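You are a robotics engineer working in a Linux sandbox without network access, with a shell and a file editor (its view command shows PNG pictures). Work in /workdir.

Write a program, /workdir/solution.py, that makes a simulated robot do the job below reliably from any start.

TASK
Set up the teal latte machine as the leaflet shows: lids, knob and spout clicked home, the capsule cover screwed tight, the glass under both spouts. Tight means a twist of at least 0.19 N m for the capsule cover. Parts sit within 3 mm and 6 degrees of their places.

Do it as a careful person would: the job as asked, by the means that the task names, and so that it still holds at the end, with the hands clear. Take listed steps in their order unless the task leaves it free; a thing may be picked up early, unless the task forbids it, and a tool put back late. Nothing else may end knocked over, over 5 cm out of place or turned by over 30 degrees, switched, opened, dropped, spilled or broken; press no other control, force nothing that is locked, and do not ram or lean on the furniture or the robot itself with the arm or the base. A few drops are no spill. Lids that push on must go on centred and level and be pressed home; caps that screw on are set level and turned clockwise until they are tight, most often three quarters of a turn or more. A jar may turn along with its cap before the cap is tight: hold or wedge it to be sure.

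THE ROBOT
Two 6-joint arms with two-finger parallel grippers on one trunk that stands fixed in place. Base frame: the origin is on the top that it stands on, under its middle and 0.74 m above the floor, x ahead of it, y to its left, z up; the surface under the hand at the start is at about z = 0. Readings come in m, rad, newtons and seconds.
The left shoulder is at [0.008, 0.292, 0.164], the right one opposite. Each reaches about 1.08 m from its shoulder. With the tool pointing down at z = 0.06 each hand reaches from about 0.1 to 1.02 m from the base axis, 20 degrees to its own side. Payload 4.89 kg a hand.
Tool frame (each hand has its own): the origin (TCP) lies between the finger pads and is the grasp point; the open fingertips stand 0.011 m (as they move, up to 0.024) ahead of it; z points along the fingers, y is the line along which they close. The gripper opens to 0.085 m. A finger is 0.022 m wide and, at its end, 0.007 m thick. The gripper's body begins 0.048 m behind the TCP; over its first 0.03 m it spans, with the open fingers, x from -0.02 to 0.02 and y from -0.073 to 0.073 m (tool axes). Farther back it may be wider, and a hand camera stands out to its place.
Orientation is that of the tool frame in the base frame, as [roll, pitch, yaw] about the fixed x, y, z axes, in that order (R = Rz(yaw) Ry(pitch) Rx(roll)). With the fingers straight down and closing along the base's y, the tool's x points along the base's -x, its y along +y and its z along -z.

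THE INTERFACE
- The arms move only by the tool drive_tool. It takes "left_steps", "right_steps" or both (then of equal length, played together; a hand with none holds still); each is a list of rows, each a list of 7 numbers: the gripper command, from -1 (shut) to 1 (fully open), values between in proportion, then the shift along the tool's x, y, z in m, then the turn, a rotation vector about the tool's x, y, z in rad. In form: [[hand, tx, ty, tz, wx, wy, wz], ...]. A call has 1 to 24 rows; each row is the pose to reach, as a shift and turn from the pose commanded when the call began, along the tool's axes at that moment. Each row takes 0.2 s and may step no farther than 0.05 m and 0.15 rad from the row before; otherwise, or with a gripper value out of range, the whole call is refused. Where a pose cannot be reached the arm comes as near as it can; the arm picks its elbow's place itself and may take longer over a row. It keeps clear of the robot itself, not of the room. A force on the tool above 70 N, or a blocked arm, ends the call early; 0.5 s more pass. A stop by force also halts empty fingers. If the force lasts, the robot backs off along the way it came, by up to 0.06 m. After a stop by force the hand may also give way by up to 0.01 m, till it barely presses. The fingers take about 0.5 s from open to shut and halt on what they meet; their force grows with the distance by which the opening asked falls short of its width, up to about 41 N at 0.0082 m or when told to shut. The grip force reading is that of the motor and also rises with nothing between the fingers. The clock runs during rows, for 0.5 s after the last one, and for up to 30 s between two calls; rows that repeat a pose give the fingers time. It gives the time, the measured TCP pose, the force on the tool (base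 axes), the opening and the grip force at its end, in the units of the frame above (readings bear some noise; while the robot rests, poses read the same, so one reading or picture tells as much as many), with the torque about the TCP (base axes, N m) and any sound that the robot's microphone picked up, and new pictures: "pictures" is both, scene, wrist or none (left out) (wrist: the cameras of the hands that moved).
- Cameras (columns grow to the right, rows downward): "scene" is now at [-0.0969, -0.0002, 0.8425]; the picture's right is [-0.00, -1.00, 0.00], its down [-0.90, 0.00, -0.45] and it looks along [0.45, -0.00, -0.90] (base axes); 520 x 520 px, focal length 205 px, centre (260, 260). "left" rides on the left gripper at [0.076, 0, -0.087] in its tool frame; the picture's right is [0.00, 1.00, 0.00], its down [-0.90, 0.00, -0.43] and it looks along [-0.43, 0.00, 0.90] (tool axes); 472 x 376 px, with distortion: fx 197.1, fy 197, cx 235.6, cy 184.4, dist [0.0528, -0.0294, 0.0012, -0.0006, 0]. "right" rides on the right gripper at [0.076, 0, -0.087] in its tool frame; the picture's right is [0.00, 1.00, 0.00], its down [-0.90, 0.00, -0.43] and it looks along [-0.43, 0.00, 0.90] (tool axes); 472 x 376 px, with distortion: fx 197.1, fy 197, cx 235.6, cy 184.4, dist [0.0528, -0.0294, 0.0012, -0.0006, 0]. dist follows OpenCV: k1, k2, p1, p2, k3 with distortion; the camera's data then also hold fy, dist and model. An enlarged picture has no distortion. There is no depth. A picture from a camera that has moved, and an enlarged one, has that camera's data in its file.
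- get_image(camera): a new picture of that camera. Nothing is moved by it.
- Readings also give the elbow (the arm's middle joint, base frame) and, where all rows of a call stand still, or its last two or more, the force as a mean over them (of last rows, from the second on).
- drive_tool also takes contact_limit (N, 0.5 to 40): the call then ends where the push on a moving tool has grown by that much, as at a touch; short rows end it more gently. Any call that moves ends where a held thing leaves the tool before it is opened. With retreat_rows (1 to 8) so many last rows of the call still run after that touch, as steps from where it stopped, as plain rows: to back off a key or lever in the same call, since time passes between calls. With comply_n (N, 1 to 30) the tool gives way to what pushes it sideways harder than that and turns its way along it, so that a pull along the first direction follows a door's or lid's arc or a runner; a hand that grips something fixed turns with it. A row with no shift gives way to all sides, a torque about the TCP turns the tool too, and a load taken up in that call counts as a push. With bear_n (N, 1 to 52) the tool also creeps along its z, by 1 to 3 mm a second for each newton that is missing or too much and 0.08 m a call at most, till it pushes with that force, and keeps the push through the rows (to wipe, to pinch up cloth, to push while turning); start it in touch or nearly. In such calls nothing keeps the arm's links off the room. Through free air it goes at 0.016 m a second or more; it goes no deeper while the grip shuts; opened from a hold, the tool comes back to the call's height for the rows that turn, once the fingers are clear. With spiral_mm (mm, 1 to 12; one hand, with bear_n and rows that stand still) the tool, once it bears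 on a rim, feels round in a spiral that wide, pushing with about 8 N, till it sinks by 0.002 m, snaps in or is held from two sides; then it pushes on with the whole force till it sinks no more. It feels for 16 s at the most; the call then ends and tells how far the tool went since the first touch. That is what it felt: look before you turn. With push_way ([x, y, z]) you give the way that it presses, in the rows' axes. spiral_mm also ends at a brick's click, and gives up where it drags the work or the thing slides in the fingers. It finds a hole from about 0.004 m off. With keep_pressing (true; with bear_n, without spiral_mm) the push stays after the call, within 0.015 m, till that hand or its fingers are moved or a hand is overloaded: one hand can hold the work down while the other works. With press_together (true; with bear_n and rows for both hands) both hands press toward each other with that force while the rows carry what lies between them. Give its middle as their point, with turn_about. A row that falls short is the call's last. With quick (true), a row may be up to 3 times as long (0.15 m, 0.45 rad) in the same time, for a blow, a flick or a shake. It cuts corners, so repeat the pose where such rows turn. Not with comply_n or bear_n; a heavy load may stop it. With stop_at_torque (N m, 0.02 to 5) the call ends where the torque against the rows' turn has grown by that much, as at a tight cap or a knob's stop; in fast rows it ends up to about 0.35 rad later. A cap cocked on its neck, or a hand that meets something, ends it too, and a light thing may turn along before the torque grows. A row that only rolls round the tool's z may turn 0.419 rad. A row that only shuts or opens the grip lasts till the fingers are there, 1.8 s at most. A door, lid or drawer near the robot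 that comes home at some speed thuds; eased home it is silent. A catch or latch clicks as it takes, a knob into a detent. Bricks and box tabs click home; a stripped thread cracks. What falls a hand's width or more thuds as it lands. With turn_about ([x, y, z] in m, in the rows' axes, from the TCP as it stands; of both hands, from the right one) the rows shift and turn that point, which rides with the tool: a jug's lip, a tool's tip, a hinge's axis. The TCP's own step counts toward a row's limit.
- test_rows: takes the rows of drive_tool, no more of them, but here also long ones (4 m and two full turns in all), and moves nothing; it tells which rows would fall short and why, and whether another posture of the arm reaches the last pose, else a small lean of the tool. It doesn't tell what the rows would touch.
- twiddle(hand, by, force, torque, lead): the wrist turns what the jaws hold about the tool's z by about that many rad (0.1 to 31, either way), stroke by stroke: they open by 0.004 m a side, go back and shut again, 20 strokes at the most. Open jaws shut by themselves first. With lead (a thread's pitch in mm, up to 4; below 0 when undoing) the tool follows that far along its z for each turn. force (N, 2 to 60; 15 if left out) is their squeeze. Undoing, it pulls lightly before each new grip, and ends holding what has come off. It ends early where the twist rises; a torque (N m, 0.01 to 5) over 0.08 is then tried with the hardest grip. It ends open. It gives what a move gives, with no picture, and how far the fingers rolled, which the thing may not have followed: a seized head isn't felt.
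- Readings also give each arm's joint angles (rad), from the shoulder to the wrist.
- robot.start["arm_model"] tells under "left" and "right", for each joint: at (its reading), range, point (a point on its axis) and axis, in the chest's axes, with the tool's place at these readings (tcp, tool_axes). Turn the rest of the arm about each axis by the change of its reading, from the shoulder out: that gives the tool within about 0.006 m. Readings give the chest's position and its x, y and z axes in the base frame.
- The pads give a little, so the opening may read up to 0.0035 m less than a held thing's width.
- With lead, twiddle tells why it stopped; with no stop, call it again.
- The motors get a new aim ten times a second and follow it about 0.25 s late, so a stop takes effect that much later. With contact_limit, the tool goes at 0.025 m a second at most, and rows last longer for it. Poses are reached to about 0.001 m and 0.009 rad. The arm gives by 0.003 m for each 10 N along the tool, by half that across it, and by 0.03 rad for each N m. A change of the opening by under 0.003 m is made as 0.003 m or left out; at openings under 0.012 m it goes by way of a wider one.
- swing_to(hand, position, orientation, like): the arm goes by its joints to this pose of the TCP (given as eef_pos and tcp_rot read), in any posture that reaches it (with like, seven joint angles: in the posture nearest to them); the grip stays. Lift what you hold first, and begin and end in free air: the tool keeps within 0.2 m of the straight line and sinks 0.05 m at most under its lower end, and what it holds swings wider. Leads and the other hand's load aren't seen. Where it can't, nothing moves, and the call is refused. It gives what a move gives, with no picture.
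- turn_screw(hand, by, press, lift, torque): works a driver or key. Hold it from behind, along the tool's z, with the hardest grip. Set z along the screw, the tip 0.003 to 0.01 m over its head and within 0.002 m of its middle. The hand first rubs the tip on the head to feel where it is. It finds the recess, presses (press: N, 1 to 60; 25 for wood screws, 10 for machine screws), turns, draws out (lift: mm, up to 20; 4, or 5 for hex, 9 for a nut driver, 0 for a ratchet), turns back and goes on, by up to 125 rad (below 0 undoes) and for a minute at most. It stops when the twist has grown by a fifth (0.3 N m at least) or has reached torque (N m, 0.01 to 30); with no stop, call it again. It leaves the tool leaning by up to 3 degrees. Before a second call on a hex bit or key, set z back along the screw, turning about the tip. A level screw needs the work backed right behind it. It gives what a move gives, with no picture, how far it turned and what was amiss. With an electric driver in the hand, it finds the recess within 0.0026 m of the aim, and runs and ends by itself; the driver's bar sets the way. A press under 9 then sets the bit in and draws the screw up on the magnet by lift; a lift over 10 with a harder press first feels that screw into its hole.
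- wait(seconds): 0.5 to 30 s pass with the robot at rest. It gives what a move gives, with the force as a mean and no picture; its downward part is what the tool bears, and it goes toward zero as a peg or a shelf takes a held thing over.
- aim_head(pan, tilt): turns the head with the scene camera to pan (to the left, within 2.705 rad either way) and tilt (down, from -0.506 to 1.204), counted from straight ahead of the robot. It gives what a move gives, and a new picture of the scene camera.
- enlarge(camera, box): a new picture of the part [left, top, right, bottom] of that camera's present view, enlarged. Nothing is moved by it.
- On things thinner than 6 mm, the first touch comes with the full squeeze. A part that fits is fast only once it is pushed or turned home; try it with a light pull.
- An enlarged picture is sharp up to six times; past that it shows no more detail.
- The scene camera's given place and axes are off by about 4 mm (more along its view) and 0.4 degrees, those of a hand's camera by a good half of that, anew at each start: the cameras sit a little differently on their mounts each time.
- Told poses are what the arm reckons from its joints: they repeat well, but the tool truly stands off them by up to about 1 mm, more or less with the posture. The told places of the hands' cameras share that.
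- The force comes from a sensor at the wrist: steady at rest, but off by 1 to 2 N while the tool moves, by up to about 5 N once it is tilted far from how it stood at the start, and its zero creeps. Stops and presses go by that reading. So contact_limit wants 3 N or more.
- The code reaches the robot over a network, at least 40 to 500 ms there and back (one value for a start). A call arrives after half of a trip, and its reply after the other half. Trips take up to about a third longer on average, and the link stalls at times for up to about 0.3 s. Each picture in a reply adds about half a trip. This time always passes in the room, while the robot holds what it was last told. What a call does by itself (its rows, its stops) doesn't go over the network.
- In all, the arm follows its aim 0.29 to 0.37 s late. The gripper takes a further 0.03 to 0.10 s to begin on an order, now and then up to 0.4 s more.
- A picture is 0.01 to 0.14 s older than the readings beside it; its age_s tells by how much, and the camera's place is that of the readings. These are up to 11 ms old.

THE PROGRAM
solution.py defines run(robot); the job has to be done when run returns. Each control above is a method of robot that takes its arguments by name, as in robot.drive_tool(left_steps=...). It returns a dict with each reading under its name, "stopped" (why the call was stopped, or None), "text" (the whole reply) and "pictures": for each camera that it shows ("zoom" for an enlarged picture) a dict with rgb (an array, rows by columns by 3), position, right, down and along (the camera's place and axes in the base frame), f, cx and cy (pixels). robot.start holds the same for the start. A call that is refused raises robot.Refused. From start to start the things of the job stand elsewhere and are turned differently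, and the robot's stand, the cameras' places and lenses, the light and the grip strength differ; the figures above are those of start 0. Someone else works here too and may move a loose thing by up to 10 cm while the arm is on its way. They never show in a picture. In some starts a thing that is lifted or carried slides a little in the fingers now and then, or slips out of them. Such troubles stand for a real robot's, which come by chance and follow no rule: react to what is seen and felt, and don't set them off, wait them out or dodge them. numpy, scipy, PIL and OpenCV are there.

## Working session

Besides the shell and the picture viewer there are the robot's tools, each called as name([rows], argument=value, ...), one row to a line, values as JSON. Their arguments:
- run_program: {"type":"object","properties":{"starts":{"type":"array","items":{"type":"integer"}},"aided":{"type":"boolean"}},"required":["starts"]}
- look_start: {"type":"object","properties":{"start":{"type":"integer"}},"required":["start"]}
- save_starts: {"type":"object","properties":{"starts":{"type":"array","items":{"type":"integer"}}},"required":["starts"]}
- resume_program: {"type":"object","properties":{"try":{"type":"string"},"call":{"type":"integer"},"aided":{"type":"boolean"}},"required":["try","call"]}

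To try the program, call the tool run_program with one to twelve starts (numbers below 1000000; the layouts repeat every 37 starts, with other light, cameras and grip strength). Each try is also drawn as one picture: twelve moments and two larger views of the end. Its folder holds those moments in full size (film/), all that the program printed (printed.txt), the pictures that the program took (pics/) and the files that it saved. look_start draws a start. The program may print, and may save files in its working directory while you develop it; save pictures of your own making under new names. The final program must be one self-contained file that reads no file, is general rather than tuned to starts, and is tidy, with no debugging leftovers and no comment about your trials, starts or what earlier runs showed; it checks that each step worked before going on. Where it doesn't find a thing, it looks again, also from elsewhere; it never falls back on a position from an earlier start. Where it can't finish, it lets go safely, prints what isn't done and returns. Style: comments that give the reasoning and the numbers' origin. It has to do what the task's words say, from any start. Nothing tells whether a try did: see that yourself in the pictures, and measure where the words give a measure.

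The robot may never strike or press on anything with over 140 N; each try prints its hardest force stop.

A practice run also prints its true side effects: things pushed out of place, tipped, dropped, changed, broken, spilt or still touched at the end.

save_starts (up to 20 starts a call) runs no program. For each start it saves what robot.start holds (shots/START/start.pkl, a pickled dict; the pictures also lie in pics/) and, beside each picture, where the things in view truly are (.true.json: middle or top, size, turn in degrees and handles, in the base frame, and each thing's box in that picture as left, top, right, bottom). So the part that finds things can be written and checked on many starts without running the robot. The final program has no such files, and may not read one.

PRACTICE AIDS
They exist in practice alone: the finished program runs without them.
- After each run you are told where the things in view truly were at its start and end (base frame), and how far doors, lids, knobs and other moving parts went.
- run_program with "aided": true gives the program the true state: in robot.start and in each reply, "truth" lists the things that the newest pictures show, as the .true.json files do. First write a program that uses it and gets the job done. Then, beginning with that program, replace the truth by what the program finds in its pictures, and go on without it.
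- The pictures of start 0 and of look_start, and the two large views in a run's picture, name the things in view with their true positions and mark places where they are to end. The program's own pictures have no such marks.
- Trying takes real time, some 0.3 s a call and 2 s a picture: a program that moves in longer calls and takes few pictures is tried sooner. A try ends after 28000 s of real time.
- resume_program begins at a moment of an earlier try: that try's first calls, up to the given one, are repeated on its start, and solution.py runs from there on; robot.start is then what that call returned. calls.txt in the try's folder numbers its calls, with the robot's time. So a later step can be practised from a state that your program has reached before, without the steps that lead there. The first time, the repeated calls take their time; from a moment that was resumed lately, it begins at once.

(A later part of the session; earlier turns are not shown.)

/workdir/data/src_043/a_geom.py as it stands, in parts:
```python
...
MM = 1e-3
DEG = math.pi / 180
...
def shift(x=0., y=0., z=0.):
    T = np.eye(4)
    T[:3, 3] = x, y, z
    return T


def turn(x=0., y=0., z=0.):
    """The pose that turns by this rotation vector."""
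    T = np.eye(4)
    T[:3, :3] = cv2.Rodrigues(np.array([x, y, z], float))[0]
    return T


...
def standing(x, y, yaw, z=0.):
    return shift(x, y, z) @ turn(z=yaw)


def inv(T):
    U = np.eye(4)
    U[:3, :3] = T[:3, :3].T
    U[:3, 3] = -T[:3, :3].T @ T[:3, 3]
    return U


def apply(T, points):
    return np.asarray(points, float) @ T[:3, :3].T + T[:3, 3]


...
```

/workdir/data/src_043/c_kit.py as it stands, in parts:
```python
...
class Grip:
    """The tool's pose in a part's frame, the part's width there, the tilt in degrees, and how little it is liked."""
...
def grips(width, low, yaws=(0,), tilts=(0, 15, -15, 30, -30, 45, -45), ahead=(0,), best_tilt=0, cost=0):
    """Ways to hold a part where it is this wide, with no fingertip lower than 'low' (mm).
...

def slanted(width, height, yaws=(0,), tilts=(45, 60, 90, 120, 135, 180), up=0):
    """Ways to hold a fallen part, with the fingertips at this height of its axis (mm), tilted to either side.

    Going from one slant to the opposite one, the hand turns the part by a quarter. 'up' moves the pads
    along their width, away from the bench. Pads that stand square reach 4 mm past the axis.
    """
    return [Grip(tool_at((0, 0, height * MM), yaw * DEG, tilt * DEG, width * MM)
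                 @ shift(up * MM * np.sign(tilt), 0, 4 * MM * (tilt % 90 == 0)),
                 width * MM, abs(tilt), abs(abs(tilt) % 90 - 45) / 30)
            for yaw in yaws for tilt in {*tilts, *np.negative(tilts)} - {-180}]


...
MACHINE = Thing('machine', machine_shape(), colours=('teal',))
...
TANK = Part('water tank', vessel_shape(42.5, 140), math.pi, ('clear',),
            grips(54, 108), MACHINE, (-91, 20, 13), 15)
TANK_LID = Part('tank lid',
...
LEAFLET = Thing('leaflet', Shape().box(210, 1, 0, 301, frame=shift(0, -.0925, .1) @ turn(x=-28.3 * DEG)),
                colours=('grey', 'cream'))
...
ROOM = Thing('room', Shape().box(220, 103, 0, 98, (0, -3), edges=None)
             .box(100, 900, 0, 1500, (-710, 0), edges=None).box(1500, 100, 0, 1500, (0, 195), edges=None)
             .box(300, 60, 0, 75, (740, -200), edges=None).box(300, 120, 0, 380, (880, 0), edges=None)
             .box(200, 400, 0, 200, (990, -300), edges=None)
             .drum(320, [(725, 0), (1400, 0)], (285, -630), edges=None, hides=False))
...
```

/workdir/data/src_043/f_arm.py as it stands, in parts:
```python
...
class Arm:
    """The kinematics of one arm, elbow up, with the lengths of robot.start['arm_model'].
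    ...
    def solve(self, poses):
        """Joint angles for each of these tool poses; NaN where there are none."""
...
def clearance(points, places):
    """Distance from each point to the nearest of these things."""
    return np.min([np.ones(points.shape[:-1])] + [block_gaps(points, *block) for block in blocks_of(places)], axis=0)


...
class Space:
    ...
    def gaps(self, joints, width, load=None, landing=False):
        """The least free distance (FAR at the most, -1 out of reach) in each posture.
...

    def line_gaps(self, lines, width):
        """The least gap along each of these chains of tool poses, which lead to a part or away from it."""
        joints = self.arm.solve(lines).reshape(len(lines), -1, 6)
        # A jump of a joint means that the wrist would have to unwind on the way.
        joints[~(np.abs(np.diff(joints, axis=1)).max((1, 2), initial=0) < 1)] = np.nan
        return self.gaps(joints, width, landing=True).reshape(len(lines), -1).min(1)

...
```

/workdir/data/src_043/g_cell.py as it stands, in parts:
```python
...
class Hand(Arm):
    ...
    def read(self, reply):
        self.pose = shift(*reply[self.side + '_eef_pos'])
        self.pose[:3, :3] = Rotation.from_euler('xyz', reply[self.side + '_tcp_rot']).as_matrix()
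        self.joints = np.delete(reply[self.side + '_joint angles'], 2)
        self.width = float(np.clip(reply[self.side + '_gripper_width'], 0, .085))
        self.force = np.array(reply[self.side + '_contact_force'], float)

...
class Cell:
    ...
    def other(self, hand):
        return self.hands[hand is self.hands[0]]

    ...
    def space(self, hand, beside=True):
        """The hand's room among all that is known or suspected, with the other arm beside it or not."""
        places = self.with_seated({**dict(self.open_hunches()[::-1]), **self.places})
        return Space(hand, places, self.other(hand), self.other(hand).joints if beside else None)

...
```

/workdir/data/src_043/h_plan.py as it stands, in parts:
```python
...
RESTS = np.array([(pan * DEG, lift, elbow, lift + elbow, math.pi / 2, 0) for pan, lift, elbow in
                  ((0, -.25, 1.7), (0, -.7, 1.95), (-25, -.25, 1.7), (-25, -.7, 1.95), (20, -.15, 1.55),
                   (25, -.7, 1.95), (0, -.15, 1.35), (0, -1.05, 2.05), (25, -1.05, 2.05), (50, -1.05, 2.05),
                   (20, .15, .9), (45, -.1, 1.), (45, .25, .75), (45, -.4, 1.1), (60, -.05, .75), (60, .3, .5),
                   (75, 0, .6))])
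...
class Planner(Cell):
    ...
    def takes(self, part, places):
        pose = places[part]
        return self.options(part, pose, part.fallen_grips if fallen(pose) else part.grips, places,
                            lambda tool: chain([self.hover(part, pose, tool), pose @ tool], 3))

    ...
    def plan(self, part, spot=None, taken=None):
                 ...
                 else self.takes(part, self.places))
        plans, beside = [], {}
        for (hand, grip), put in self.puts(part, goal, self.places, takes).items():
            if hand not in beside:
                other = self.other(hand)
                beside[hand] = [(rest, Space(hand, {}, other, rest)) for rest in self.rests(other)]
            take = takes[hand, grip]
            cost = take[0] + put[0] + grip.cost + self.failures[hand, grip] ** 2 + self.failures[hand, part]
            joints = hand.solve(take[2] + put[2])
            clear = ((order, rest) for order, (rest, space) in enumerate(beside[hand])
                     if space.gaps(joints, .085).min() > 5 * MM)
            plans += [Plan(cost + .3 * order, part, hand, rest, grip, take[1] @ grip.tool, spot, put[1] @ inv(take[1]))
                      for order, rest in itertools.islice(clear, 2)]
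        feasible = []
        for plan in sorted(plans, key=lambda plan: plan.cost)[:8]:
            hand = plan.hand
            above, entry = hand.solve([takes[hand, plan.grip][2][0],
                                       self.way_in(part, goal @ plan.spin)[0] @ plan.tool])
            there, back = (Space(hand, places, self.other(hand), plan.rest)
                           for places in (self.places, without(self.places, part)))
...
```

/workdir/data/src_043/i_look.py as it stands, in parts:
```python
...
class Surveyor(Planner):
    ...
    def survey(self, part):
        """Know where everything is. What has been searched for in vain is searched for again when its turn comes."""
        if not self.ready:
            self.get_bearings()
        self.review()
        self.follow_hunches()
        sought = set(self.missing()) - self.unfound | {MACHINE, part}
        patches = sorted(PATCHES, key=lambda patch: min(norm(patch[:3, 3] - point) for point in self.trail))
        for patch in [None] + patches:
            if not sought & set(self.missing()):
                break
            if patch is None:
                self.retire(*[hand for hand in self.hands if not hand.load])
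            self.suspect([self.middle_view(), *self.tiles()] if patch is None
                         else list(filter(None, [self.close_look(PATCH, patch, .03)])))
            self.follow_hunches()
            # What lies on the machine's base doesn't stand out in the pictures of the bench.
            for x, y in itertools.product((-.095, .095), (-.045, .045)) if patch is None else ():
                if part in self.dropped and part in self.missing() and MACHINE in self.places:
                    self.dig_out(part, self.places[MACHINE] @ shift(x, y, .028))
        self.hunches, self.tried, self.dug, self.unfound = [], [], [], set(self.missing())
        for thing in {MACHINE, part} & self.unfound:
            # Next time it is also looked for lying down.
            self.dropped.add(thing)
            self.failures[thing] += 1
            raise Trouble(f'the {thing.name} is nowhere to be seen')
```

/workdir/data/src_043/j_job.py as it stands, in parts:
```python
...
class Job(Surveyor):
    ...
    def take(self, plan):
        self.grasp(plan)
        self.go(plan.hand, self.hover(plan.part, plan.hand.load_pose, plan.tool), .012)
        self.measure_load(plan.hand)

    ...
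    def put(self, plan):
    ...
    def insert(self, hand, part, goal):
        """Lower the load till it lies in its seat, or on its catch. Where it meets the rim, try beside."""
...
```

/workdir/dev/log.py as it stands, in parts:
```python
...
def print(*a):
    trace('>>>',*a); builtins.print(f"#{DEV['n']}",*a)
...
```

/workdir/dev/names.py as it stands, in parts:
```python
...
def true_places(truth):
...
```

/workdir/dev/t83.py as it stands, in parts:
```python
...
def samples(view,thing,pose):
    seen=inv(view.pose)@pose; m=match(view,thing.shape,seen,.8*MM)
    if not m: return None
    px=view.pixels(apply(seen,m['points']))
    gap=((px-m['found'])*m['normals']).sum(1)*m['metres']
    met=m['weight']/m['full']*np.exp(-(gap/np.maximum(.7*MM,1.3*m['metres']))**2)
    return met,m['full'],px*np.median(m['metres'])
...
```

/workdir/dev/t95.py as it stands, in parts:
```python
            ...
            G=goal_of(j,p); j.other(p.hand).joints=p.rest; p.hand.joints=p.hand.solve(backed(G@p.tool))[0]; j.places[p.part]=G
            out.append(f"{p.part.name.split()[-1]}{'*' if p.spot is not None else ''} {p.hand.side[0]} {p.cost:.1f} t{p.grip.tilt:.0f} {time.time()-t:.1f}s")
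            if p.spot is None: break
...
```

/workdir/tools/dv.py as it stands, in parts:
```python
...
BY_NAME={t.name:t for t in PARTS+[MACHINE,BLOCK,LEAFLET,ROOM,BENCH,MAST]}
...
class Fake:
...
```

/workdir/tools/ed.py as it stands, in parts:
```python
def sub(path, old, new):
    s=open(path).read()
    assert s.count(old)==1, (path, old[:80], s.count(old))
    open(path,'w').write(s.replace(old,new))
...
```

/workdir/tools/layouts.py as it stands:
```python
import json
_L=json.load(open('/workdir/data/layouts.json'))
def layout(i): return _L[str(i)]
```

```bash
cd /workdir && cat > dev/t104.py <<'E'
# dense sweep along the riser's side
__name__='x'
exec(open('/workdir/dev/t2.py').read())
P=true_places(layout(33).values())
j=Job(Fake(0)); base=dict(j.places)
for h in j.hands: h.joints=RESTS[0]
part=BY_NAME[sys.argv[1]]; side=int(sys.argv[2])
if len(sys.argv)>3: exec(sys.argv[3])
yaws=range(0,180,15) if part.period else [0]
print(part.name,len(part.grips),'grips; columns yaw',list(yaws))
for gap in (.003,.01,.02):
  for y in (.03,0,-.03,-.06,-.09,-.12):
    row=''
    for yaw in yaws:
        pts=apply(turn(z=yaw*DEG),part.shape.samples[:,:3])
        pose=P[LEAFLET]@standing(side*(.22+gap+np.abs(pts[:,0]).max()),y,yaw*DEG)
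        pl={**base,**{t:P[t] for t in (MACHINE,LEAFLET,ROOM)},part:pose}; j.places=pl
        row+=f'{len(j.takes(part,pl)):3d}'
    print(f'gap {gap*1e3:3.0f} y {y*1e3:5.0f}',row,flush=True)
E
export OMP_NUM_THREADS=1; (python3 dev/t104.py "water tank" -1 > /tmp/a.txt &  python3 dev/t104.py "milk container" 1 > /tmp/b.txt; wait); cat /tmp/a.txt /tmp/b.txt
```

```text
water tank 7 grips; columns yaw [0, 15, 30, 45, 60, 75, 90, 105, 120, 135, 150, 165]
gap   3 y    30   0  2  6  7  7  0  0  0  0  0  0  0
gap   3 y     0   3  3  6  7  8  0  0  0  1  1  2  3
gap   3 y   -30   3  3  6 13 12  4  0  0  2  3  3  5
gap   3 y   -60   5  7  9 13 13 12  0  0  0  3  5  7
gap   3 y   -90   8 10 12 14 14 14  3 10  6  6  6  8
gap   3 y  -120  10 12 12 14 12 12 12 12 12 11 12 10
gap  10 y    30   0  2  4  7  7  4  0  1  1  0  0  0
gap  10 y     0   4  4  7  7 10  0  0  0  1  3  3  4
gap  10 y   -30   4  4  7 11 12  4  0  0  2  3  3  5
gap  10 y   -60   5  7  9 13 13 12  0  2  2  3  5  7
gap  10 y   -90   8  8 10 14 14 14 11 10 10  7  8  8
gap  10 y  -120  10 12 12 14 12 12 12 14 12 11 11 12
gap  20 y    30   0  2  4  7  8  7  1  2  2  0  0  0
gap  20 y     0   5  5  5  7 11 10  0  0  1  3  3  5
gap  20 y   -30   5  5  5  9 13 12  0  0  3  3  3  5
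gap  20 y   -60   5  5  9 11 13 12  6  6  3  3  7  5
gap  20 y   -90   8  8 10 14 14 14 11 14 12 10 10  8
gap  20 y  -120  10 11 10 14 12 12 13 14 12 10 10 12
milk container 14 grips; columns yaw [0, 15, 30, 45, 60, 75, 90, 105, 120, 135, 150, 165]
gap   3 y    30   0  0  2  7  4  0  0  0  5  7  6  2
gap   3 y     0   3  3  4  7  6  5  3  3  7  7  7  5
gap   3 y   -30   3  3  6  9  7  5  3  3 11 11  6  5
gap   3 y   -60   5  5  9 12  7  5  5  5 17 15  6  5
gap   3 y   -90   7  5 11 17 11  9  7  5 15 17  9  9
gap   3 y  -120  18 22 18 16 14 10 18 22 18 16 12 10
gap  10 y    30   0  0  6  7  4  0  0  0  6  7  7  2
gap  10 y     0   3  2  8  8  8  5  3  3 10  8  8  6
gap  10 y   -30   3  2 11  9  9  5  3  3 14 12  9  6
gap  10 y   -60   5  5 17 12  8  5  5  5 17 16  8  6
gap  10 y   -90   7  9 16 18 13  9  7  5 16 17 11  9
gap  10 y  -120  20 22 20 18 22 16 18 22 18 18 14 12
gap  20 y    30   0  4  6  7  5  1  0  6  6  7  7  2
gap  20 y     0   2  8 10  8 10  8  3  8 12  8 10  6
gap  20 y   -30   4  7 14 10 10  6  3 10 16 10 10  8
gap  20 y   -60   7 13 16 12 10  6  5 13 18 16 10  9
gap  20 y   -90   7 18 18 17 14  9  7 16 16 16 14  9
gap  20 y  -120  21 22 19 19 20 22 20 22 19 19 20 22
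```

```bash
cd /workdir && export OMP_NUM_THREADS=1; (python3 dev/t104.py "water tank" -1 "part.grips=grips(54,112,tilts=(45,-45,60,-60,75,-75),ahead=(-27,27))" > /tmp/a.txt &  python3 dev/t104.py "water tank" -1 "part.grips=[Grip(shift(0,s*.02575,0)@g.tool,g.width,g.tilt,g.cost) for s in (1,-1) for g in grips(2.5,122,tilts=(0,20,-20))]" > /tmp/b.txt; wait); cat /tmp/a.txt /tmp/b.txt
```

```text
water tank 12 grips; columns yaw [0, 15, 30, 45, 60, 75, 90, 105, 120, 135, 150, 165]
gap   3 y    30   0  0  2  6 12  0  0  0  0  0  0  0
gap   3 y     0   2  2  2 10 12  8  0  0  0  0  0  0
gap   3 y   -30   2  2  4 12 12  8  0  0  0  0  0  2
gap   3 y   -60   2  2  6 14 14  6  4  0  0  0  2  2
gap   3 y   -90   2  2  6 12 12  7  4 10  4  6  2  2
gap   3 y  -120   2  2  8 10 10 10  9 12  8  8  8  6
gap  10 y    30   0  0  2  6 12  8  0  0  0  0  0  0
gap  10 y     0   0  2  2  6 16  8  0  0  0  0  0  0
gap  10 y   -30   2  2  2 10 16  8  0  0  0  0  0  0
gap  10 y   -60   2  2  4 12 14 14  4  4  0  0  2  0
gap  10 y   -90   2  2  6 12 12 12  5 12  4  6  2  2
gap  10 y  -120   2  2  6 10 10 10  9 12  8  8  8  8
gap  20 y    30   0  0  2  6 12 12  0  0  0  0  0  0
gap  20 y     0   0  0  2  6 16 16  0  0  0  0  0  0
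gap  20 y   -30   0  0  2  8 16 16  4  2  0  0  0  0
gap  20 y   -60   0  2  2 10 14 14  6  6  4  0  0  0
gap  20 y   -90   1  2  4 10 10 12  9 12  8  8  2  2
gap  20 y  -120   2  2  6 10 10 10 10 12  8  8  8  8
water tank 6 grips; columns yaw [0, 15, 30, 45, 60, 75, 90, 105, 120, 135, 150, 165]
gap   3 y    30   1  1  1  2  1  2  1  3  3  4  1  3
gap   3 y     0   3  5  6  5  3  5  0  1  2  5  6  4
gap   3 y   -30   7  7  7  8  8  6  3  6  6  4  8  8
gap   3 y   -60  10 11  9 11 11  9  6 10 10  8 10 10
gap   3 y   -90  12 12 12 12 12 12 10 12 12  8 10 10
gap   3 y  -120  12 12 12 12 12 12 11 12 12 10 11 12
gap  10 y    30   3  2  4  3  1  2  2  3  3  4  1  3
gap  10 y     0   6  6  6  7  5  5  4  5  6  4  6  4
gap  10 y   -30   8  7  8  8 10  6  4  6  6  7  8  8
gap  10 y   -60  10 11  9 11 11  9  7 10 10  8 10 10
gap  10 y   -90  10 12 11 12 12 12 11 12 12  8  9 10
gap  10 y  -120  12 12 12 12 12 12 12 12 12 10 11 12
gap  20 y    30   3  3  4  5  3  2  2  3  3  4  3  3
gap  20 y     0   6  6  6  8  7  5  4  5  6  4  6  4
gap  20 y   -30   6  6  8  8 10 10  4  6  6  7  8  8
gap  20 y   -60  10  9  9  9 11 11 10 10 10  8 10 10
gap  20 y   -90  10 12 11 12 12 12 11 12 12 10  9 12
gap  20 y  -120  12 12 12 12 12 12 12 12 12 10 11 12
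```

```bash
cd /workdir && cat > /tmp/e.py <<'E'
import sys; sys.path.insert(0,'tools')
from ed import *
sub('src/c_kit.py','''def slanted(width, height,''','''def by_the_wall(height):
    """Ways to pinch a vessel's long wall, where there is no room for the fingers round it."""
    return [Grip(shift(y=25.75 * MM) @ grip.tool, grip.width, grip.tilt, grip.cost)
            for grip in grips(2.5, height - 20, (0, 180), (0, 20, -20), cost=8)]


def slanted(width, height,''')
sub('src/c_kit.py','''            grips(54, 108), MACHINE,''','''            grips(54, 108) + by_the_wall(140), MACHINE,''')
sub('src/f_arm.py','''    def line_gaps(self, lines, width):''','''    def shoulder_gap(self, joints, load):
        """How near a load comes to the shoulders. The robot keeps its hands off them, but knows nothing of loads."""
        return min((clearance(np.array([links[3:8], self.other[3:8]]), {load[0]: pose @ load[1]}) - Arm.BULK[3:8]).min()
                   for pose, links in zip(*self.arm.links(joints)))

    def line_gaps(self, lines, width):''')
sub('src/h_plan.py','''            joints = hand.solve(take[2] + put[2])
            clear = ((order, rest) for order, (rest, space) in enumerate(beside[hand])
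                     if space.gaps(joints, .085).min() > 5 * MM)
''','''            joints, load = hand.solve(take[2] + put[2]), (part, inv(grip.tool))
            clear = ((order, rest) for order, (rest, space) in enumerate(beside[hand])
                     if space.gaps(joints, .085).min() > 5 * MM and space.shoulder_gap(joints[:-1], load) > 5 * MM)
''')
sub('src/i_look.py','''            for x, y in itertools.product((-.095, .095), (-.045, .045)) if patch is None else ():''',
'''            for x, y in (*itertools.product((-.095, .095), (-.045, .045)), (0, -.045)) if patch is None else ():''')
E
python3 /tmp/e.py && python3 tools/build.py && sed -i 's/t{p.grip.tilt:.0f} /t{p.grip.tilt:.0f}{"W"*(p.grip.width<.003)} r{p.rest[0]\/DEG:.0f} /' dev/t95.py && sed -i "s/{\"W\"\*/{'W'*/" dev/t95.py && export OMP_NUM_THREADS=1 && (python3 dev/t95.py 31 24 25 26 27 28 29 > /tmp/a.txt &  python3 dev/t95.py 33 30 32 34 35 36 > /tmp/b.txt; wait); cat /tmp/a.txt /tmp/b.txt; cat tools/build.py; cat dev/log.py | head -70
```

```text
built 2629 lines
31 tray l 5.2 t12 r0 1.4s | grid* r 6.4 t12 r60 6.9s | grid r 4.8 t26 r60 5.7s | tank r 3.1 t0 r60 1.7s | lid r 3.6 t0 r60 1.2s | capsule: unknown | cover r 5.2 t0 r60 2.9s | container r 3.9 t15 r60 1.1s | lid r 4.6 t0 r60 1.0s | tube r 3.0 t0 r60 1.1s | knob r 5.8 t15 r60 3.0s | spout r 4.9 t0 r60 0.8s | glass r 4.0 t60 r60 4.2s
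24 tank* l 2.4 t0 r0 6.0s | tray l 8.5 t24 r0 6.7s | grid r 3.9 t26 r0 1.1s | tank l 2.7 t0 r0 0.8s | lid l 3.3 t0 r0 2.6s | capsule r 5.8 t30 r0 1.3s | cover r 4.6 t0 r0 1.1s | container r 3.8 t15 r0 1.0s | lid r 4.9 t15 r0 1.1s | tube r 3.0 t0 r0 0.9s | knob r 4.3 t0 r0 1.1s | spout r 4.9 t0 r0 0.9s | glass r 4.3 t60 r0 3.1s
25 tray l 8.3 t12 r0 11.9s | grid r 4.4 t26 r0 1.2s | tank l 2.0 t0 r0 0.8s | lid r 4.4 t0 r0 3.0s | capsule r 3.6 t0 r0 1.6s | cover l 7.3 t0 r50 0.4s | container r 3.4 t15 r0 0.8s | frothing lid: unknown | tube r 3.0 t0 r0 0.9s | knob r 5.8 t15 r0 1.1s | spout r 5.2 t0 r0 1.0s | glass l 6.1 t52 r0 7.2s
26 tray r 6.0 t20 r0 1.3s | grid r 4.7 t26 r0 1.2s | tank l 5.3 t15 r0 2.6s | lid r 4.7 t0 r0 2.4s | capsule l 4.2 t0 r0 2.6s | capsule cover: unknown | container r 4.1 t15 r0 1.0s | lid* r 13.8 t45 r0 2.2s | lid r 3.5 t0 r0 0.8s | tube r 3.3 t0 r0 1.7s | knob r 5.2 t0 r0 1.0s | spout l 4.6 t0 r0 1.0s | glass l 5.3 t52 r0 6.9s
27 tray l 7.3 t12 r0 1.2s | grid r 4.1 t26 r0 1.2s | tank l 3.5 t15 r0 0.9s | lid l 4.7 t15 r0 4.9s | capsule l 3.4 t0 r0 1.6s | cover l 4.9 t0 r0 0.9s | container l 4.2 t15 r0 2.8s | lid r 3.8 t0 r0 1.9s | tube r 2.9 t0 r0 0.8s | knob l 4.5 t0 r0 1.2s | spout r 4.6 t0 r0 0.9s | glass l 6.9 t52 r0 4.8s
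28 tray r 6.0 t12 r45 1.0s | grid r 5.7 t26 r45 1.3s | tank r 2.0 t0 r45 1.9s | lid r 5.3 t15 r45 2.0s | capsule l 4.4 t0 r0 3.0s | cover l 7.4 t0 r50 0.3s | container r 3.6 t15 r20 0.9s | lid r 5.3 t0 r20 1.0s | tube r 2.9 t0 r20 0.9s | knob r 5.0 t0 r20 0.8s | spout r 5.0 t0 r20 0.9s | glass l 4.5 t60 r0 1.2s
29 tray r 5.7 t12 r0 1.1s | grid l 4.2 t26 r0 1.2s | tank l 5.4 t30 r0 2.7s | lid l 3.1 t0 r0 0.9s | capsule r 3.4 t0 r0 1.4s | cover l 4.0 t0 r0 0.9s | container r 11.4 t30 r0 1.0s | lid r 4.9 t15 r0 0.9s | tube r 2.8 t0 r0 0.9s | knob r 4.4 t0 r0 1.0s | spout l 4.3 t0 r0 0.9s | glass r 3.9 t60 r0 1.8s
33 tray l 6.8 t12 r0 1.3s | grid l 5.3 t26 r0 1.2s | tank l 13.2 t20W r0 4.5s | lid r 3.5 t0 r0 3.3s | capsule l 4.7 t15 r0 1.8s | cover r 5.3 t0 r0 0.5s | container r 3.3 t15 r0 0.9s | lid* l 9.1 t0 r50 3.3s | lid l 3.5 t0 r50 0.9s | tube r 3.0 t0 r0 1.0s | knob r 5.3 t0 r0 4.8s | spout l 7.2 t15 r0 0.8s | glass l 6.5 t60 r0 6.9s
30 tray r 8.3 t12 r20 8.8s | grid l 5.3 t26 r0 1.5s | tank r 2.4 t0 r25 0.8s | glass* l 1.9 t60 r0 2.8s | lid l 3.9 t0 r0 1.2s | capsule l 5.0 t15 r0 2.8s | cover l 4.1 t0 r0 1.0s | container r 3.3 t15 r0 0.8s | lid r 3.0 t0 r0 0.9s | tube r 2.9 t0 r0 1.2s | knob r 4.2 t0 r0 1.0s | spout l 4.3 t0 r0 0.8s | glass l 4.9 t52 r0 1.6s
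32 tray l 6.6 t12 r0 1.3s | grid r 4.5 t26 r0 3.2s | tank r 2.1 t0 r0 0.8s | lid r 3.9 t0 r0 1.2s | capsule l 3.6 t0 r0 3.2s | cover r 4.5 t0 r0 1.5s | container r 11.1 t30 r0 1.5s | lid r 3.3 t0 r0 1.0s | tube r 2.9 t0 r0 0.9s | knob r 5.9 t15 r0 0.9s | spout r 5.1 t0 r0 1.0s | glass r 5.7 t52 r0 12.2s
34 tray l 5.1 t12 r0 1.3s | grid l 4.8 t26 r0 1.3s | tank l 4.0 t15 r0 1.7s | lid l 3.6 t0 r0 1.1s | capsule l 4.1 t0 r0 2.2s | cover r 5.1 t0 r0 1.0s | container r 3.4 t15 r0 1.0s | lid r 5.1 t15 r0 2.3s | tube r 2.7 t0 r0 0.9s | knob r 4.5 t0 r0 1.1s | spout r 4.4 t0 r0 1.0s | glass l 6.0 t60 r0 1.7s
35 tray r 7.8 t12 r20 3.1s | grid l 4.7 t26 r0 5.3s | tank l 2.8 t0 r0 1.1s | lid l 5.3 t15 r0 1.9s | capsule l 4.0 t0 r0 2.9s | cover r 4.6 t0 r0 1.1s | container r 4.4 t15 r0 1.3s | lid* r 8.2 t15 r0 1.8s | lid r 5.1 t15 r0 0.5s | tube r 3.7 t0 r0 0.9s | knob r 4.5 t0 r0 3.6s | spout r 5.1 t0 r0 0.7s | glass l 7.4 t52 r0 14.3s
36 tray r 7.9 t12 r0 9.3s | grid l 4.2 t26 r0 1.2s | tank r 2.2 t0 r0 1.5s | lid l 3.4 t0 r0 1.4s | capsule r 3.9 t0 r0 4.1s | cover l 4.6 t0 r0 1.3s | container r 3.4 t15 r0 0.9s | lid r 3.6 t0 r0 1.1s | tube r 2.7 t0 r0 0.9s | knob r 5.8 t15 r0 0.7s | spout l 4.3 t0 r0 0.9s | glass l 6.2 t60 r0 2.0s
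import sys,glob
parts=sorted(glob.glob('/workdir/src/*.py'))+['/workdir/dev/%s.py'%n for n in sys.argv[1:]]
open('/workdir/solution.py','w').write(''.join(open(p).read() for p in parts))
compile(open('/workdir/solution.py').read(),'solution.py','exec')
print('built',sum(1 for _ in open('/workdir/solution.py')),'lines')

import pickle, traceback, os, builtins, time as _time
from PIL import Image as _Image
np.set_printoptions(precision=2,suppress=True,linewidth=200)
DEV={'truth':{},'n':0,'log':[],'job':None,'fits':[],'t':0,'notes':[]}
os.makedirs('fits',exist_ok=True)
_TR=open('trace.txt','w')
def trace(*a): builtins.print(*a,file=_TR,flush=True)
def print(*a):
    trace('>>>',*a); builtins.print(f"#{DEV['n']}",*a)
SHAPES={id(t.shape):t for t in TRUE_NAMES.values()}
class _Robot:
    def __init__(s,robot): s.robot=robot; s.start=robot.start; s.Refused=robot.Refused
    def __getattr__(s,control):
        def f(**a):
            DEV['n']+=1; r=getattr(s.robot,control)(**a); DEV['last']=r; return r
        return f
_call=Cell.call
def _logged(self,control,**a):
    DEV['job']=self; DEV['last']=None
    try: return _call(self,control,**a)
    finally:
        if DEV['last']: _note(self,control,a,DEV['last'])
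def _note(self,control,a,r):
    DEV['t']=r.get('time',DEV['t'])
    for t in r.get('truth') or []:
        o=DEV['truth'].get(t['name']); DEV['truth'][t['name']]=t
        th=TRUE_NAMES.get(t['name'])
        if o and th in self.places and th not in self.seated and DEV.get('stage')!='slide_tray' and norm(np.subtract(o['centre'],t['centre']))>.004 and norm(np.subtract(t['centre'][:2],self.places[th][:2,3]))>(.03 if th is SPOUT else .006): print(f"TRUTH MOVED {t['name']} {o['centre']} -> {t['centre']} tilt {t.get('tilt')}")
    if DEV.get('stage') in ('press','let_go','press_with_fingertips') and TUBE in self.seated and KNOB in self.seated and SPOUT not in self.seated:
        tp=true_places(DEV['truth'].values())
        if SPOUT in tp and FROTHING_LID in tp: trace(f"    #{DEV['n']} spoutyaw {DEV['stage']} {wrap(yaw_of(tp[SPOUT])-yaw_of(tp[FROTHING_LID]))/DEG:.0f}", 'fresh' if any(TRUE_NAMES.get(t['name']) is SPOUT for t in r.get('truth') or []) else 'stale')
    extra=[l for l in r['text'].split('\n') if l and not l.startswith(('left_','right_','time','chest','head pan','left:','right:','zoom','scene','left joints allow','right joints allow'))]
    h=[x for x in self.hands if x.side+'_steps' in a or a.get('hand')==x.side]
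    if h and (r['stopped'] or extra or control!='drive_tool' or DEV.get('all')):
        h=h[0]; txt=' | '.join(extra).replace('the force on the tool changed by as much as was asked; the commanded pose now lies on the row\'s line, as far along as the tool got','TOUCH')
        trace(f"    #{DEV['n']} t={r['time']:.0f} {control} {h.side} p={h.pose[:3,3]*1e3} F={h.force} M={np.array(r[h.side+'_moment'])} w={h.width*1e3:.1f} ff={r[h.side+'_finger_force']}", txt[:330])
    for k,p in r['pictures'].items():
        DEV['log'].append(dict(p,n=DEV['n'],kind=k,cam=a.get('camera'),truth=dict(DEV['truth']),seen=[t['name'] for t in r.get('truth') or []],stage=DEV.get('stage'),
            places={t.name:P.copy() for t,P in self.places.items()},seated=[t.name for t in self.seated],scene_mount=self.scene.mount.copy(),
            hunches=[(t.name,P.copy()) for t,P in self.hunches],dropped=[t.name for t in self.dropped],
            hands={x.side:dict(pose=x.pose.copy(),joints=x.joints.copy(),width=x.width,mount=x.camera.mount.copy(),on_carrier=x.camera.on_carrier,load=x.load and (x.load[0].name,x.load[1].copy())) for x in self.hands}))
        DEV['log'][-1]['rgb']=cv2.imencode('.png',p['rgb'])[1]
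Cell.call=_logged
def _vs(thing,T):
    tr=true_places(DEV['truth'].values()).get(thing)
    return '' if tr is None else f"vs truth {(T[:3,3]-tr[:3,3])*1e3} {wrap(yaw_of(T)-yaw_of(tr),thing.period or 1e-9)/DEG:.1f}"
def _save(v,shape,T,label):
    im=v.rgb.copy()
    for p in v.edges(shape,inv(v.pose)@T)[1]: cv2.circle(im,tuple(np.round(p*8).astype(int)),6,(255,0,0),-1,cv2.LINE_AA,3)
    cv2.putText(im,f"{DEV['n']} {label}",(3,14),0,.5,(255,255,0),1,cv2.LINE_AA)
    _Image.fromarray(im).save(f"fits/{DEV['n']:04d}_{label[:-5].replace(' ','_')}.jpg",quality=85)
_refit=refit
def refit(view,shape,pose,spread,*a,**k):
    new,met=_refit(view,shape,pose,spread,*a,**k)
    if not DEV.get('seeking') and DEV.get('stage') in ('measure_seat','calibrate'): DEV['fits'].append((view,shape,pose,new,met))
    return new,met
_seek=seek
def seek(view,shape,pose,*a,**k):
    DEV['seeking']=True
    try: new,met=_seek(view,shape,pose,*a,**k)
    finally: DEV['seeking']=False
    if DEV.get('stage') in ('measure','measure_load','check'): DEV['fits'].append((view,shape,pose,new,met))
    return new,met
_fit=fit
def fit(terms,spread,reaches,start=0.):
    x,met=_fit(terms,spread,reaches,start)
    if spread is AS_A_WHOLE: trace(f"    #{DEV['n']} whole met {met:.2f} x {x/MM_DEG}")
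    return x,met
_cands=candidates
```

```bash
cd /workdir && python3 tools/build.py names log
```

```text
built 2788 lines
```

run_program(starts=[33,31], aided=true)

```text
start 33: the program ran to its end; ended at 2786 s after 1325 calls; force stops 0; side effects: lm capsule is still touched; picture: runs/046_start33/film.png
truly, at the start (base frame, m): teal latte machine middle [0.34, -0.016, 0.092], turned -90.0 degrees; small drip tray middle [0.317, 0.217, 0.012], turned -19.0 degrees; drip grid middle [0.198, 0.05, 0.007], turned -12.0 degrees; tall water tank middle [0.57, 0.25, 0.07], turned -13.0 degrees; purple coffee capsule middle [0.124, 0.157, 0.013], turned 176.0 degrees; short milk container middle [0.398, -0.22, 0.048], turned 20.0 degrees; suction tube middle [0.201, -0.202, 0.069], turned -94.0 degrees; latte glass middle [0.416, 0.265, 0.038], turned -34.0 degrees; water tank lid middle [0.293, 0.331, 0.013], turned -64.0 degrees; capsule cover middle [0.054, -0.118, 0.023], turned 81.0 degrees; frothing lid middle [0.178, -0.291, 0.015], turned -40.0 degrees; froth knob middle [0.279, -0.239, 0.011], turned 82.0 degrees; milk spout middle [0.207, -0.13, 0.038], turned -94.0 degrees; leaflet middle [0.578, -0.019, 0.233], turned -91.0 degrees; letter d middle [0.393, -0.496, 0.038], turned -90.0 degrees; letter e middle [0.393, -0.542, 0.038], turned -90.0 degrees
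truly, at the end (base frame, m): teal latte machine middle [0.34, -0.016, 0.092], turned -90.0 degrees; small drip tray middle [0.286, -0.019, 0.02], turned -89.0 degrees; drip grid middle [0.286, -0.017, 0.036], turned -88.0 degrees; tall water tank middle [0.36, 0.076, 0.082], turned -90.0 degrees; purple coffee capsule middle [0.439, 0.285, 0.353], turned -75.0 degrees; short milk container middle [0.398, -0.22, 0.048], turned 20.0 degrees; suction tube middle [0.201, -0.202, 0.069], turned -94.0 degrees; latte glass middle [0.416, 0.265, 0.038], turned -34.0 degrees; water tank lid middle [0.36, 0.076, 0.159], turned -90.0 degrees; capsule cover middle [0.054, -0.118, 0.023], turned 81.0 degrees; frothing lid middle [0.178, -0.291, 0.015], turned -40.0 degrees; froth knob middle [0.279, -0.239, 0.011], turned 82.0 degrees; milk spout middle [0.207, -0.13, 0.038], turned -94.0 degrees; leaflet middle [0.578, -0.019, 0.233], turned -91.0 degrees; letter d middle [0.393, -0.496, 0.038], turned -90.0 degrees; letter h middle [0.337, -0.496, 0.038], turned -90.0 degrees
#247 Trouble: the capsule has slipped out of the fingers.
#296 TRUTH MOVED purple coffee capsule [0.157, 0.137, 0.015] -> [0.153, 0.141, 0.014] tilt 107
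#329 TRUTH MOVED purple coffee capsule [0.159, 0.139, 0.015] -> [0.163, 0.139, 0.015] tilt 107
#653 Trouble: the capsule does not go into its seat.
#893 Trouble: the capsule has slipped out of the fingers.
#1043 Trouble: the capsule is nowhere to be seen.
#1193 Trouble: the capsule is nowhere to be seen.
#1323 Trouble: the capsule is nowhere to be seen.
#1323 Giving up: the capsule could not be fitted.
#1324 Not fitted: capsule, capsule cover, milk container, frothing lid, suction tube, froth knob, milk spout, glass.
off: 10
calls 1325 time 2786 cpu 535

start 31: the program ran to its end; ended at 1128 s after 630 calls; force stops 0; side effects: none; picture: runs/046_start31/film.png
truly, at the start (base frame, m): teal latte machine middle [0.359, -0.071, 0.092], turned -90.0 degrees; small drip tray middle [0.174, 0.032, 0.012], turned -89.0 degrees; drip grid middle [0.081, 0.122, 0.007], turned 176.0 degrees; tall water tank middle [0.457, 0.232, 0.07], turned -104.0 degrees; short milk container middle [0.372, -0.285, 0.048], turned -100.0 degrees; suction tube middle [0.211, -0.21, 0.069], turned -64.0 degrees; latte glass middle [0.146, 0.27, 0.038], turned -114.0 degrees; water tank lid middle [0.26, 0.263, 0.013], turned 175.0 degrees; capsule cover middle [0.087, -0.128, 0.023], turned -32.0 degrees; frothing lid middle [0.338, -0.429, 0.015], turned 84.0 degrees; froth knob middle [0.285, -0.293, 0.011], turned -96.0 degrees; milk spout middle [0.178, -0.145, 0.038], turned -64.0 degrees; leaflet middle [0.573, -0.081, 0.233], turned -90.0 degrees; letter d middle [0.393, -0.546, 0.038], turned -90.0 degrees; letter e middle [0.393, -0.592, 0.038], turned -90.0 degrees
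truly, at the end (base frame, m): teal latte machine middle [0.359, -0.071, 0.092], turned -90.0 degrees; small drip tray middle [0.313, -0.074, 0.02], turned 90.0 degrees; drip grid middle [0.313, -0.074, 0.033], turned -90.0 degrees; tall water tank middle [0.379, 0.019, 0.082], turned -90.0 degrees; short milk container middle [0.314, -0.167, 0.06], turned 90.0 degrees; suction tube middle [0.317, -0.181, 0.083], turned -53.0 degrees; latte glass middle [0.312, -0.074, 0.078], turned 78.0 degrees; water tank lid middle [0.379, 0.019, 0.159], turned -91.0 degrees; capsule cover middle [0.384, -0.074, 0.198], turned -14.0 degrees; frothing lid middle [0.314, -0.167, 0.116], turned -90.0 degrees; froth knob middle [0.317, -0.181, 0.142], turned -51.0 degrees; milk spout middle [0.301, -0.117, 0.134], turned -90.0 degrees; leaflet middle [0.573, -0.081, 0.233], turned -90.0 degrees; letter d middle [0.393, -0.546, 0.038], turned -90.0 degrees; letter h middle [0.337, -0.546, 0.038], turned -90.0 degrees
#351 Trouble: the milk container has slipped out of the fingers.
#629 The latte machine is set up.
off: []
calls 630 time 1128 cpu 247
```

```bash
cd /workdir && wc -l runs/046_start33/trace.txt && awk '{print substr($0,1,260)}' runs/046_start33/trace.txt | sed -n '55,175p'
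```

```text
1734 runs/046_start33/trace.txt
    #25 review scene leaflet met 0.41 moved 5.1 DOUBT
    #25 review scene leaflet met 0.64 moved 7.7 DOUBT
    #25 review scene leaflet met 0.64 moved 2.6 
    #25 review scene leaflet met 0.63 moved 7.0 DOUBT
    #25 review scene leaflet met 0.74 moved 3.9 
    #25 review scene leaflet met 0.98 moved 14.9 DOUBT
    #25 review scene leaflet met 0.39 moved 4.9 DOUBT
    #25 review scene leaflet met 0.66 moved 7.6 DOUBT
    #25 review scene leaflet met 0.63 moved 3.4 
    #25 review scene leaflet met 0.42 moved 4.1 
    #25 review scene leaflet met 0.63 moved 6.9 DOUBT
    #25 review scene leaflet met 0.58 moved 3.4 
    #25 review scene leaflet met 0.37 moved 3.2 DOUBT
    #25 review scene leaflet met 0.65 moved 7.0 DOUBT
    #25 review scene leaflet met 0.66 moved 2.3 
    #25 review scene leaflet met 0.41 moved 5.1 DOUBT
    #25 review scene leaflet met 0.64 moved 7.6 DOUBT
    #25 review scene leaflet met 0.64 moved 2.7 
    #25 review scene leaflet met 0.63 moved 6.9 DOUBT
    #25 review scene leaflet met 0.74 moved 3.8 
    #25 review scene leaflet met 0.98 moved 15.0 DOUBT
    #25 review scene leaflet met 0.39 moved 4.9 DOUBT
    #25 review scene leaflet met 0.66 moved 7.5 DOUBT
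    #25 review scene leaflet met 0.63 moved 3.5 
    #25 review scene leaflet met 0.43 moved 4.0 
    #25 review scene leaflet met 0.63 moved 6.8 DOUBT
    #25 review scene leaflet met 0.58 moved 3.5 
    #25 review scene leaflet met 0.37 moved 3.3 DOUBT
    #25 review scene leaflet met 0.65 moved 7.0 DOUBT
    #25 review scene leaflet met 0.66 moved 2.3 
    #25 review scene leaflet met 0.41 moved 5.1 DOUBT
    #25 review scene leaflet met 0.64 moved 7.7 DOUBT
    #25 review scene leaflet met 0.64 moved 2.6 
    #25 review scene leaflet met 0.63 moved 6.9 DOUBT
    #25 review scene leaflet met 0.74 moved 3.8 
    #25 review scene leaflet met 0.98 moved 15.0 DOUBT
    #25 review scene leaflet met 0.39 moved 4.9 DOUBT
    #25 review scene leaflet met 0.66 moved 7.5 DOUBT
    #25 review scene leaflet met 0.63 moved 3.5 
    #25 review scene leaflet met 0.43 moved 4.0 
    #25 review scene leaflet met 0.63 moved 6.8 DOUBT
    #25 review scene leaflet met 0.58 moved 3.5 
    #26 identify tank lid -> 0.72 tank lid [295.22 332.48   0.02] lean 0 vs truth [2.22 1.48 0.02] -0.1
#26 t=60 == go_and_see left capsule  
    #28 identify capsule -> 0.72 capsule [124.88 157.56   0.02] lean 0 vs truth [0.88 0.56 0.02] -0.0
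    #29 identify drip grid -> 0.82 drip grid [199.11  49.74   0.  ] lean 0 vs truth [ 1.11 -0.26  0.  ] 0.5
#29 t=75 == go_and_see right capsule cover  
    #33 identify capsule cover -> 0.79 capsule cover [  53.04 -117.25    0.02] lean 0 vs truth [-0.96  0.75  0.02] 0.4
    #34 identify drip tray -> 0.64 drip tray [317.41 217.24   0.  ] lean 0 vs truth [0.41 0.24 0.  ] -0.1
    #35 identify drying block -> 0.77 drying block [ 204.77 -154.71    0.02] lean 0 vs truth [-0.23  1.29  0.02] -0.3
#35 t=93 == go_and_see right suction tube  
    #37 identify suction tube -> 0.79 suction tube [ 201.01 -201.89    6.03] lean 0 vs truth [0.01 0.11 0.03] 0.0
#37 t=103 == go_and_see right milk spout  
    #39 identify milk spout -> 0.72 milk spout [ 205.2  -153.59   23.9 ] lean 3 vs truth [-0.07  1.11 -0.37] -0.3
    #40 identify glass -> 0.75 glass [416.51 265.35   0.  ] lean 0 vs truth [0.51 0.35 0.  ] -0.0
    #41 identify froth knob -> 0.78 froth knob [ 279.23 -238.03    0.  ] lean 0 vs truth [0.23 0.97 0.  ] 0.0
    #42 identify milk container -> 0.70 milk container [ 398.12 -218.98    0.  ] lean 0 vs truth [0.12 1.02 0.  ] -0.5
    #43 identify water tank -> 0.71 water tank [570.89 250.39   0.  ] lean 0 vs truth [0.89 0.39 0.  ] 0.5
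#45 t=125 == tiles
    #51 search 2 rests, 7 views, 1.4 s
        0.64 frothing lid [ 178.   -291.18    0.  ] lean 0 vs truth [-0.   -0.18  0.  ] -0.5
        0.50 frothing lid [ 177.98 -291.17    0.  ] lean 0 vs truth [-0.02 -0.17  0.  ] 179.5
        0.38 frothing lid [ 185.15 -311.      0.  ] lean 0 vs truth [  7.15 -20.     0.  ] 89.8
#51 t=125 == go_and_see right frothing lid  
    #53 identify frothing lid -> 0.80 frothing lid [ 177.74 -290.05    0.  ] lean 0 vs truth [-0.26  0.95  0.  ] -0.3
#53 t=135 == take drip tray [left cost 6.9 tilt 12 w 56]
    #57 measure drip tray met 0.78 moved [-0.52  0.04  0.19] [-0.06 -0.02 -0.11] vs truth [-0.1   0.29  0.19] -0.3
    #60 measure drip tray met 0.79 moved [-0.37 -0.93  0.13] [-0.01  0.   -0.1 ] vs truth [-0.48 -0.65  0.13] -0.4
    #64 measure_load drip tray met 0.79 moved [0.06 0.1  0.21] [-0.18  0.12  0.07] vs truth [-0.46 -0.22  0.92] -0.3
    #65 review right machine met 0.67 moved 1.2 
    #66 review scene capsule met 0.82 moved 1.9 
    #67 review scene drip grid met 0.78 moved 1.6 
    #68 review scene capsule cover met 0.83 moved 1.5 
    #69 review scene drying block met 0.71 moved 1.3 
    #70 review right froth knob met 0.90 moved 1.1 
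    #71 review right milk container met 0.83 moved 1.2 
    #72 review scene leaflet met 0.75 moved 3.7 
    #72 review scene leaflet met 0.98 moved 9.8 DOUBT
    #72 review scene leaflet met 0.71 moved 12.0 DOUBT
    #72 review scene leaflet met 0.64 moved 1.8 
    #72 search 1 rests, 1 views, 1.0 s
        0.85 leaflet [576.58 -18.12   0.  ] lean 0 vs truth [-1.42  0.88  0.  ] -0.1
        0.63 leaflet [574.95 -36.66   0.  ] lean 0 vs truth [ -3.05 -17.66   0.  ] -0.1
        0.56 leaflet [592.06  70.88   0.  ] lean 0 vs truth [14.06 89.88  0.  ] -0.6
    #72 review scene leaflet met 0.37 moved 4.4 DOUBT
    #72 review scene leaflet met 0.66 moved 6.1 DOUBT
    #72 review scene leaflet met 0.69 moved 2.6 
    #72 review scene leaflet met 0.37 moved 5.3 DOUBT
    #72 review scene leaflet met 0.63 moved 7.5 DOUBT
    #72 review scene leaflet met 0.63 moved 2.8 
    #72 review scene leaflet met 0.63 moved 9.7 DOUBT
    #72 review scene leaflet met 0.75 moved 3.7 
    #72 review scene leaflet met 0.98 moved 14.9 DOUBT
    #72 review scene leaflet met 0.39 moved 4.8 DOUBT
    #72 review scene leaflet met 0.63 moved 7.3 DOUBT
    #72 review scene leaflet met 0.64 moved 3.5 
    #72 review scene leaflet met 0.44 moved 4.0 
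    #72 review scene leaflet met 0.63 moved 6.7 DOUBT
    #72 review scene leaflet met 0.69 moved 15.9 DOUBT
    #72 review scene leaflet met 0.37 moved 4.7 DOUBT
    #72 review scene leaflet met 0.66 moved 5.8 DOUBT
    #72 review scene leaflet met 0.69 moved 2.8 
    #72 review scene leaflet met 0.37 moved 5.4 DOUBT
    #72 review scene leaflet met 0.63 moved 7.3 DOUBT
    #72 review scene leaflet met 0.63 moved 3.0 
    #72 review scene leaflet met 0.63 moved 9.7 DOUBT
    #72 review scene leaflet met 0.75 moved 3.6 
    #72 review scene leaflet met 0.98 moved 15.0 DOUBT
    #72 review scene leaflet met 0.39 moved 4.9 DOUBT
    #72 review scene leaflet met 0.63 moved 7.4 DOUBT
    #72 review scene leaflet met 0.64 moved 3.4 
    #72 review scene leaflet met 0.44 moved 4.2 
    #72 review scene leaflet met 0.63 moved 6.9 DOUBT
    #72 review scene leaflet met 0.69 moved 15.6 DOUBT
    #72 review scene leaflet met 0.30 moved 1.3 DOUBT
    #72 review scene leaflet met 0.55 moved 7.1 DOUBT
    #72 review scene leaflet met 0.55 moved 1.2 
    #72 review scene leaflet met 0.27 moved 2.8 DOUBT
    #72 review scene leaflet met 0.57 moved 9.7 DOUBT
    #72 review scene leaflet met 0.58 moved 5.1 DOUBT
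    #72 review scene leaflet met 0.33 moved 3.4 DOUBT
```

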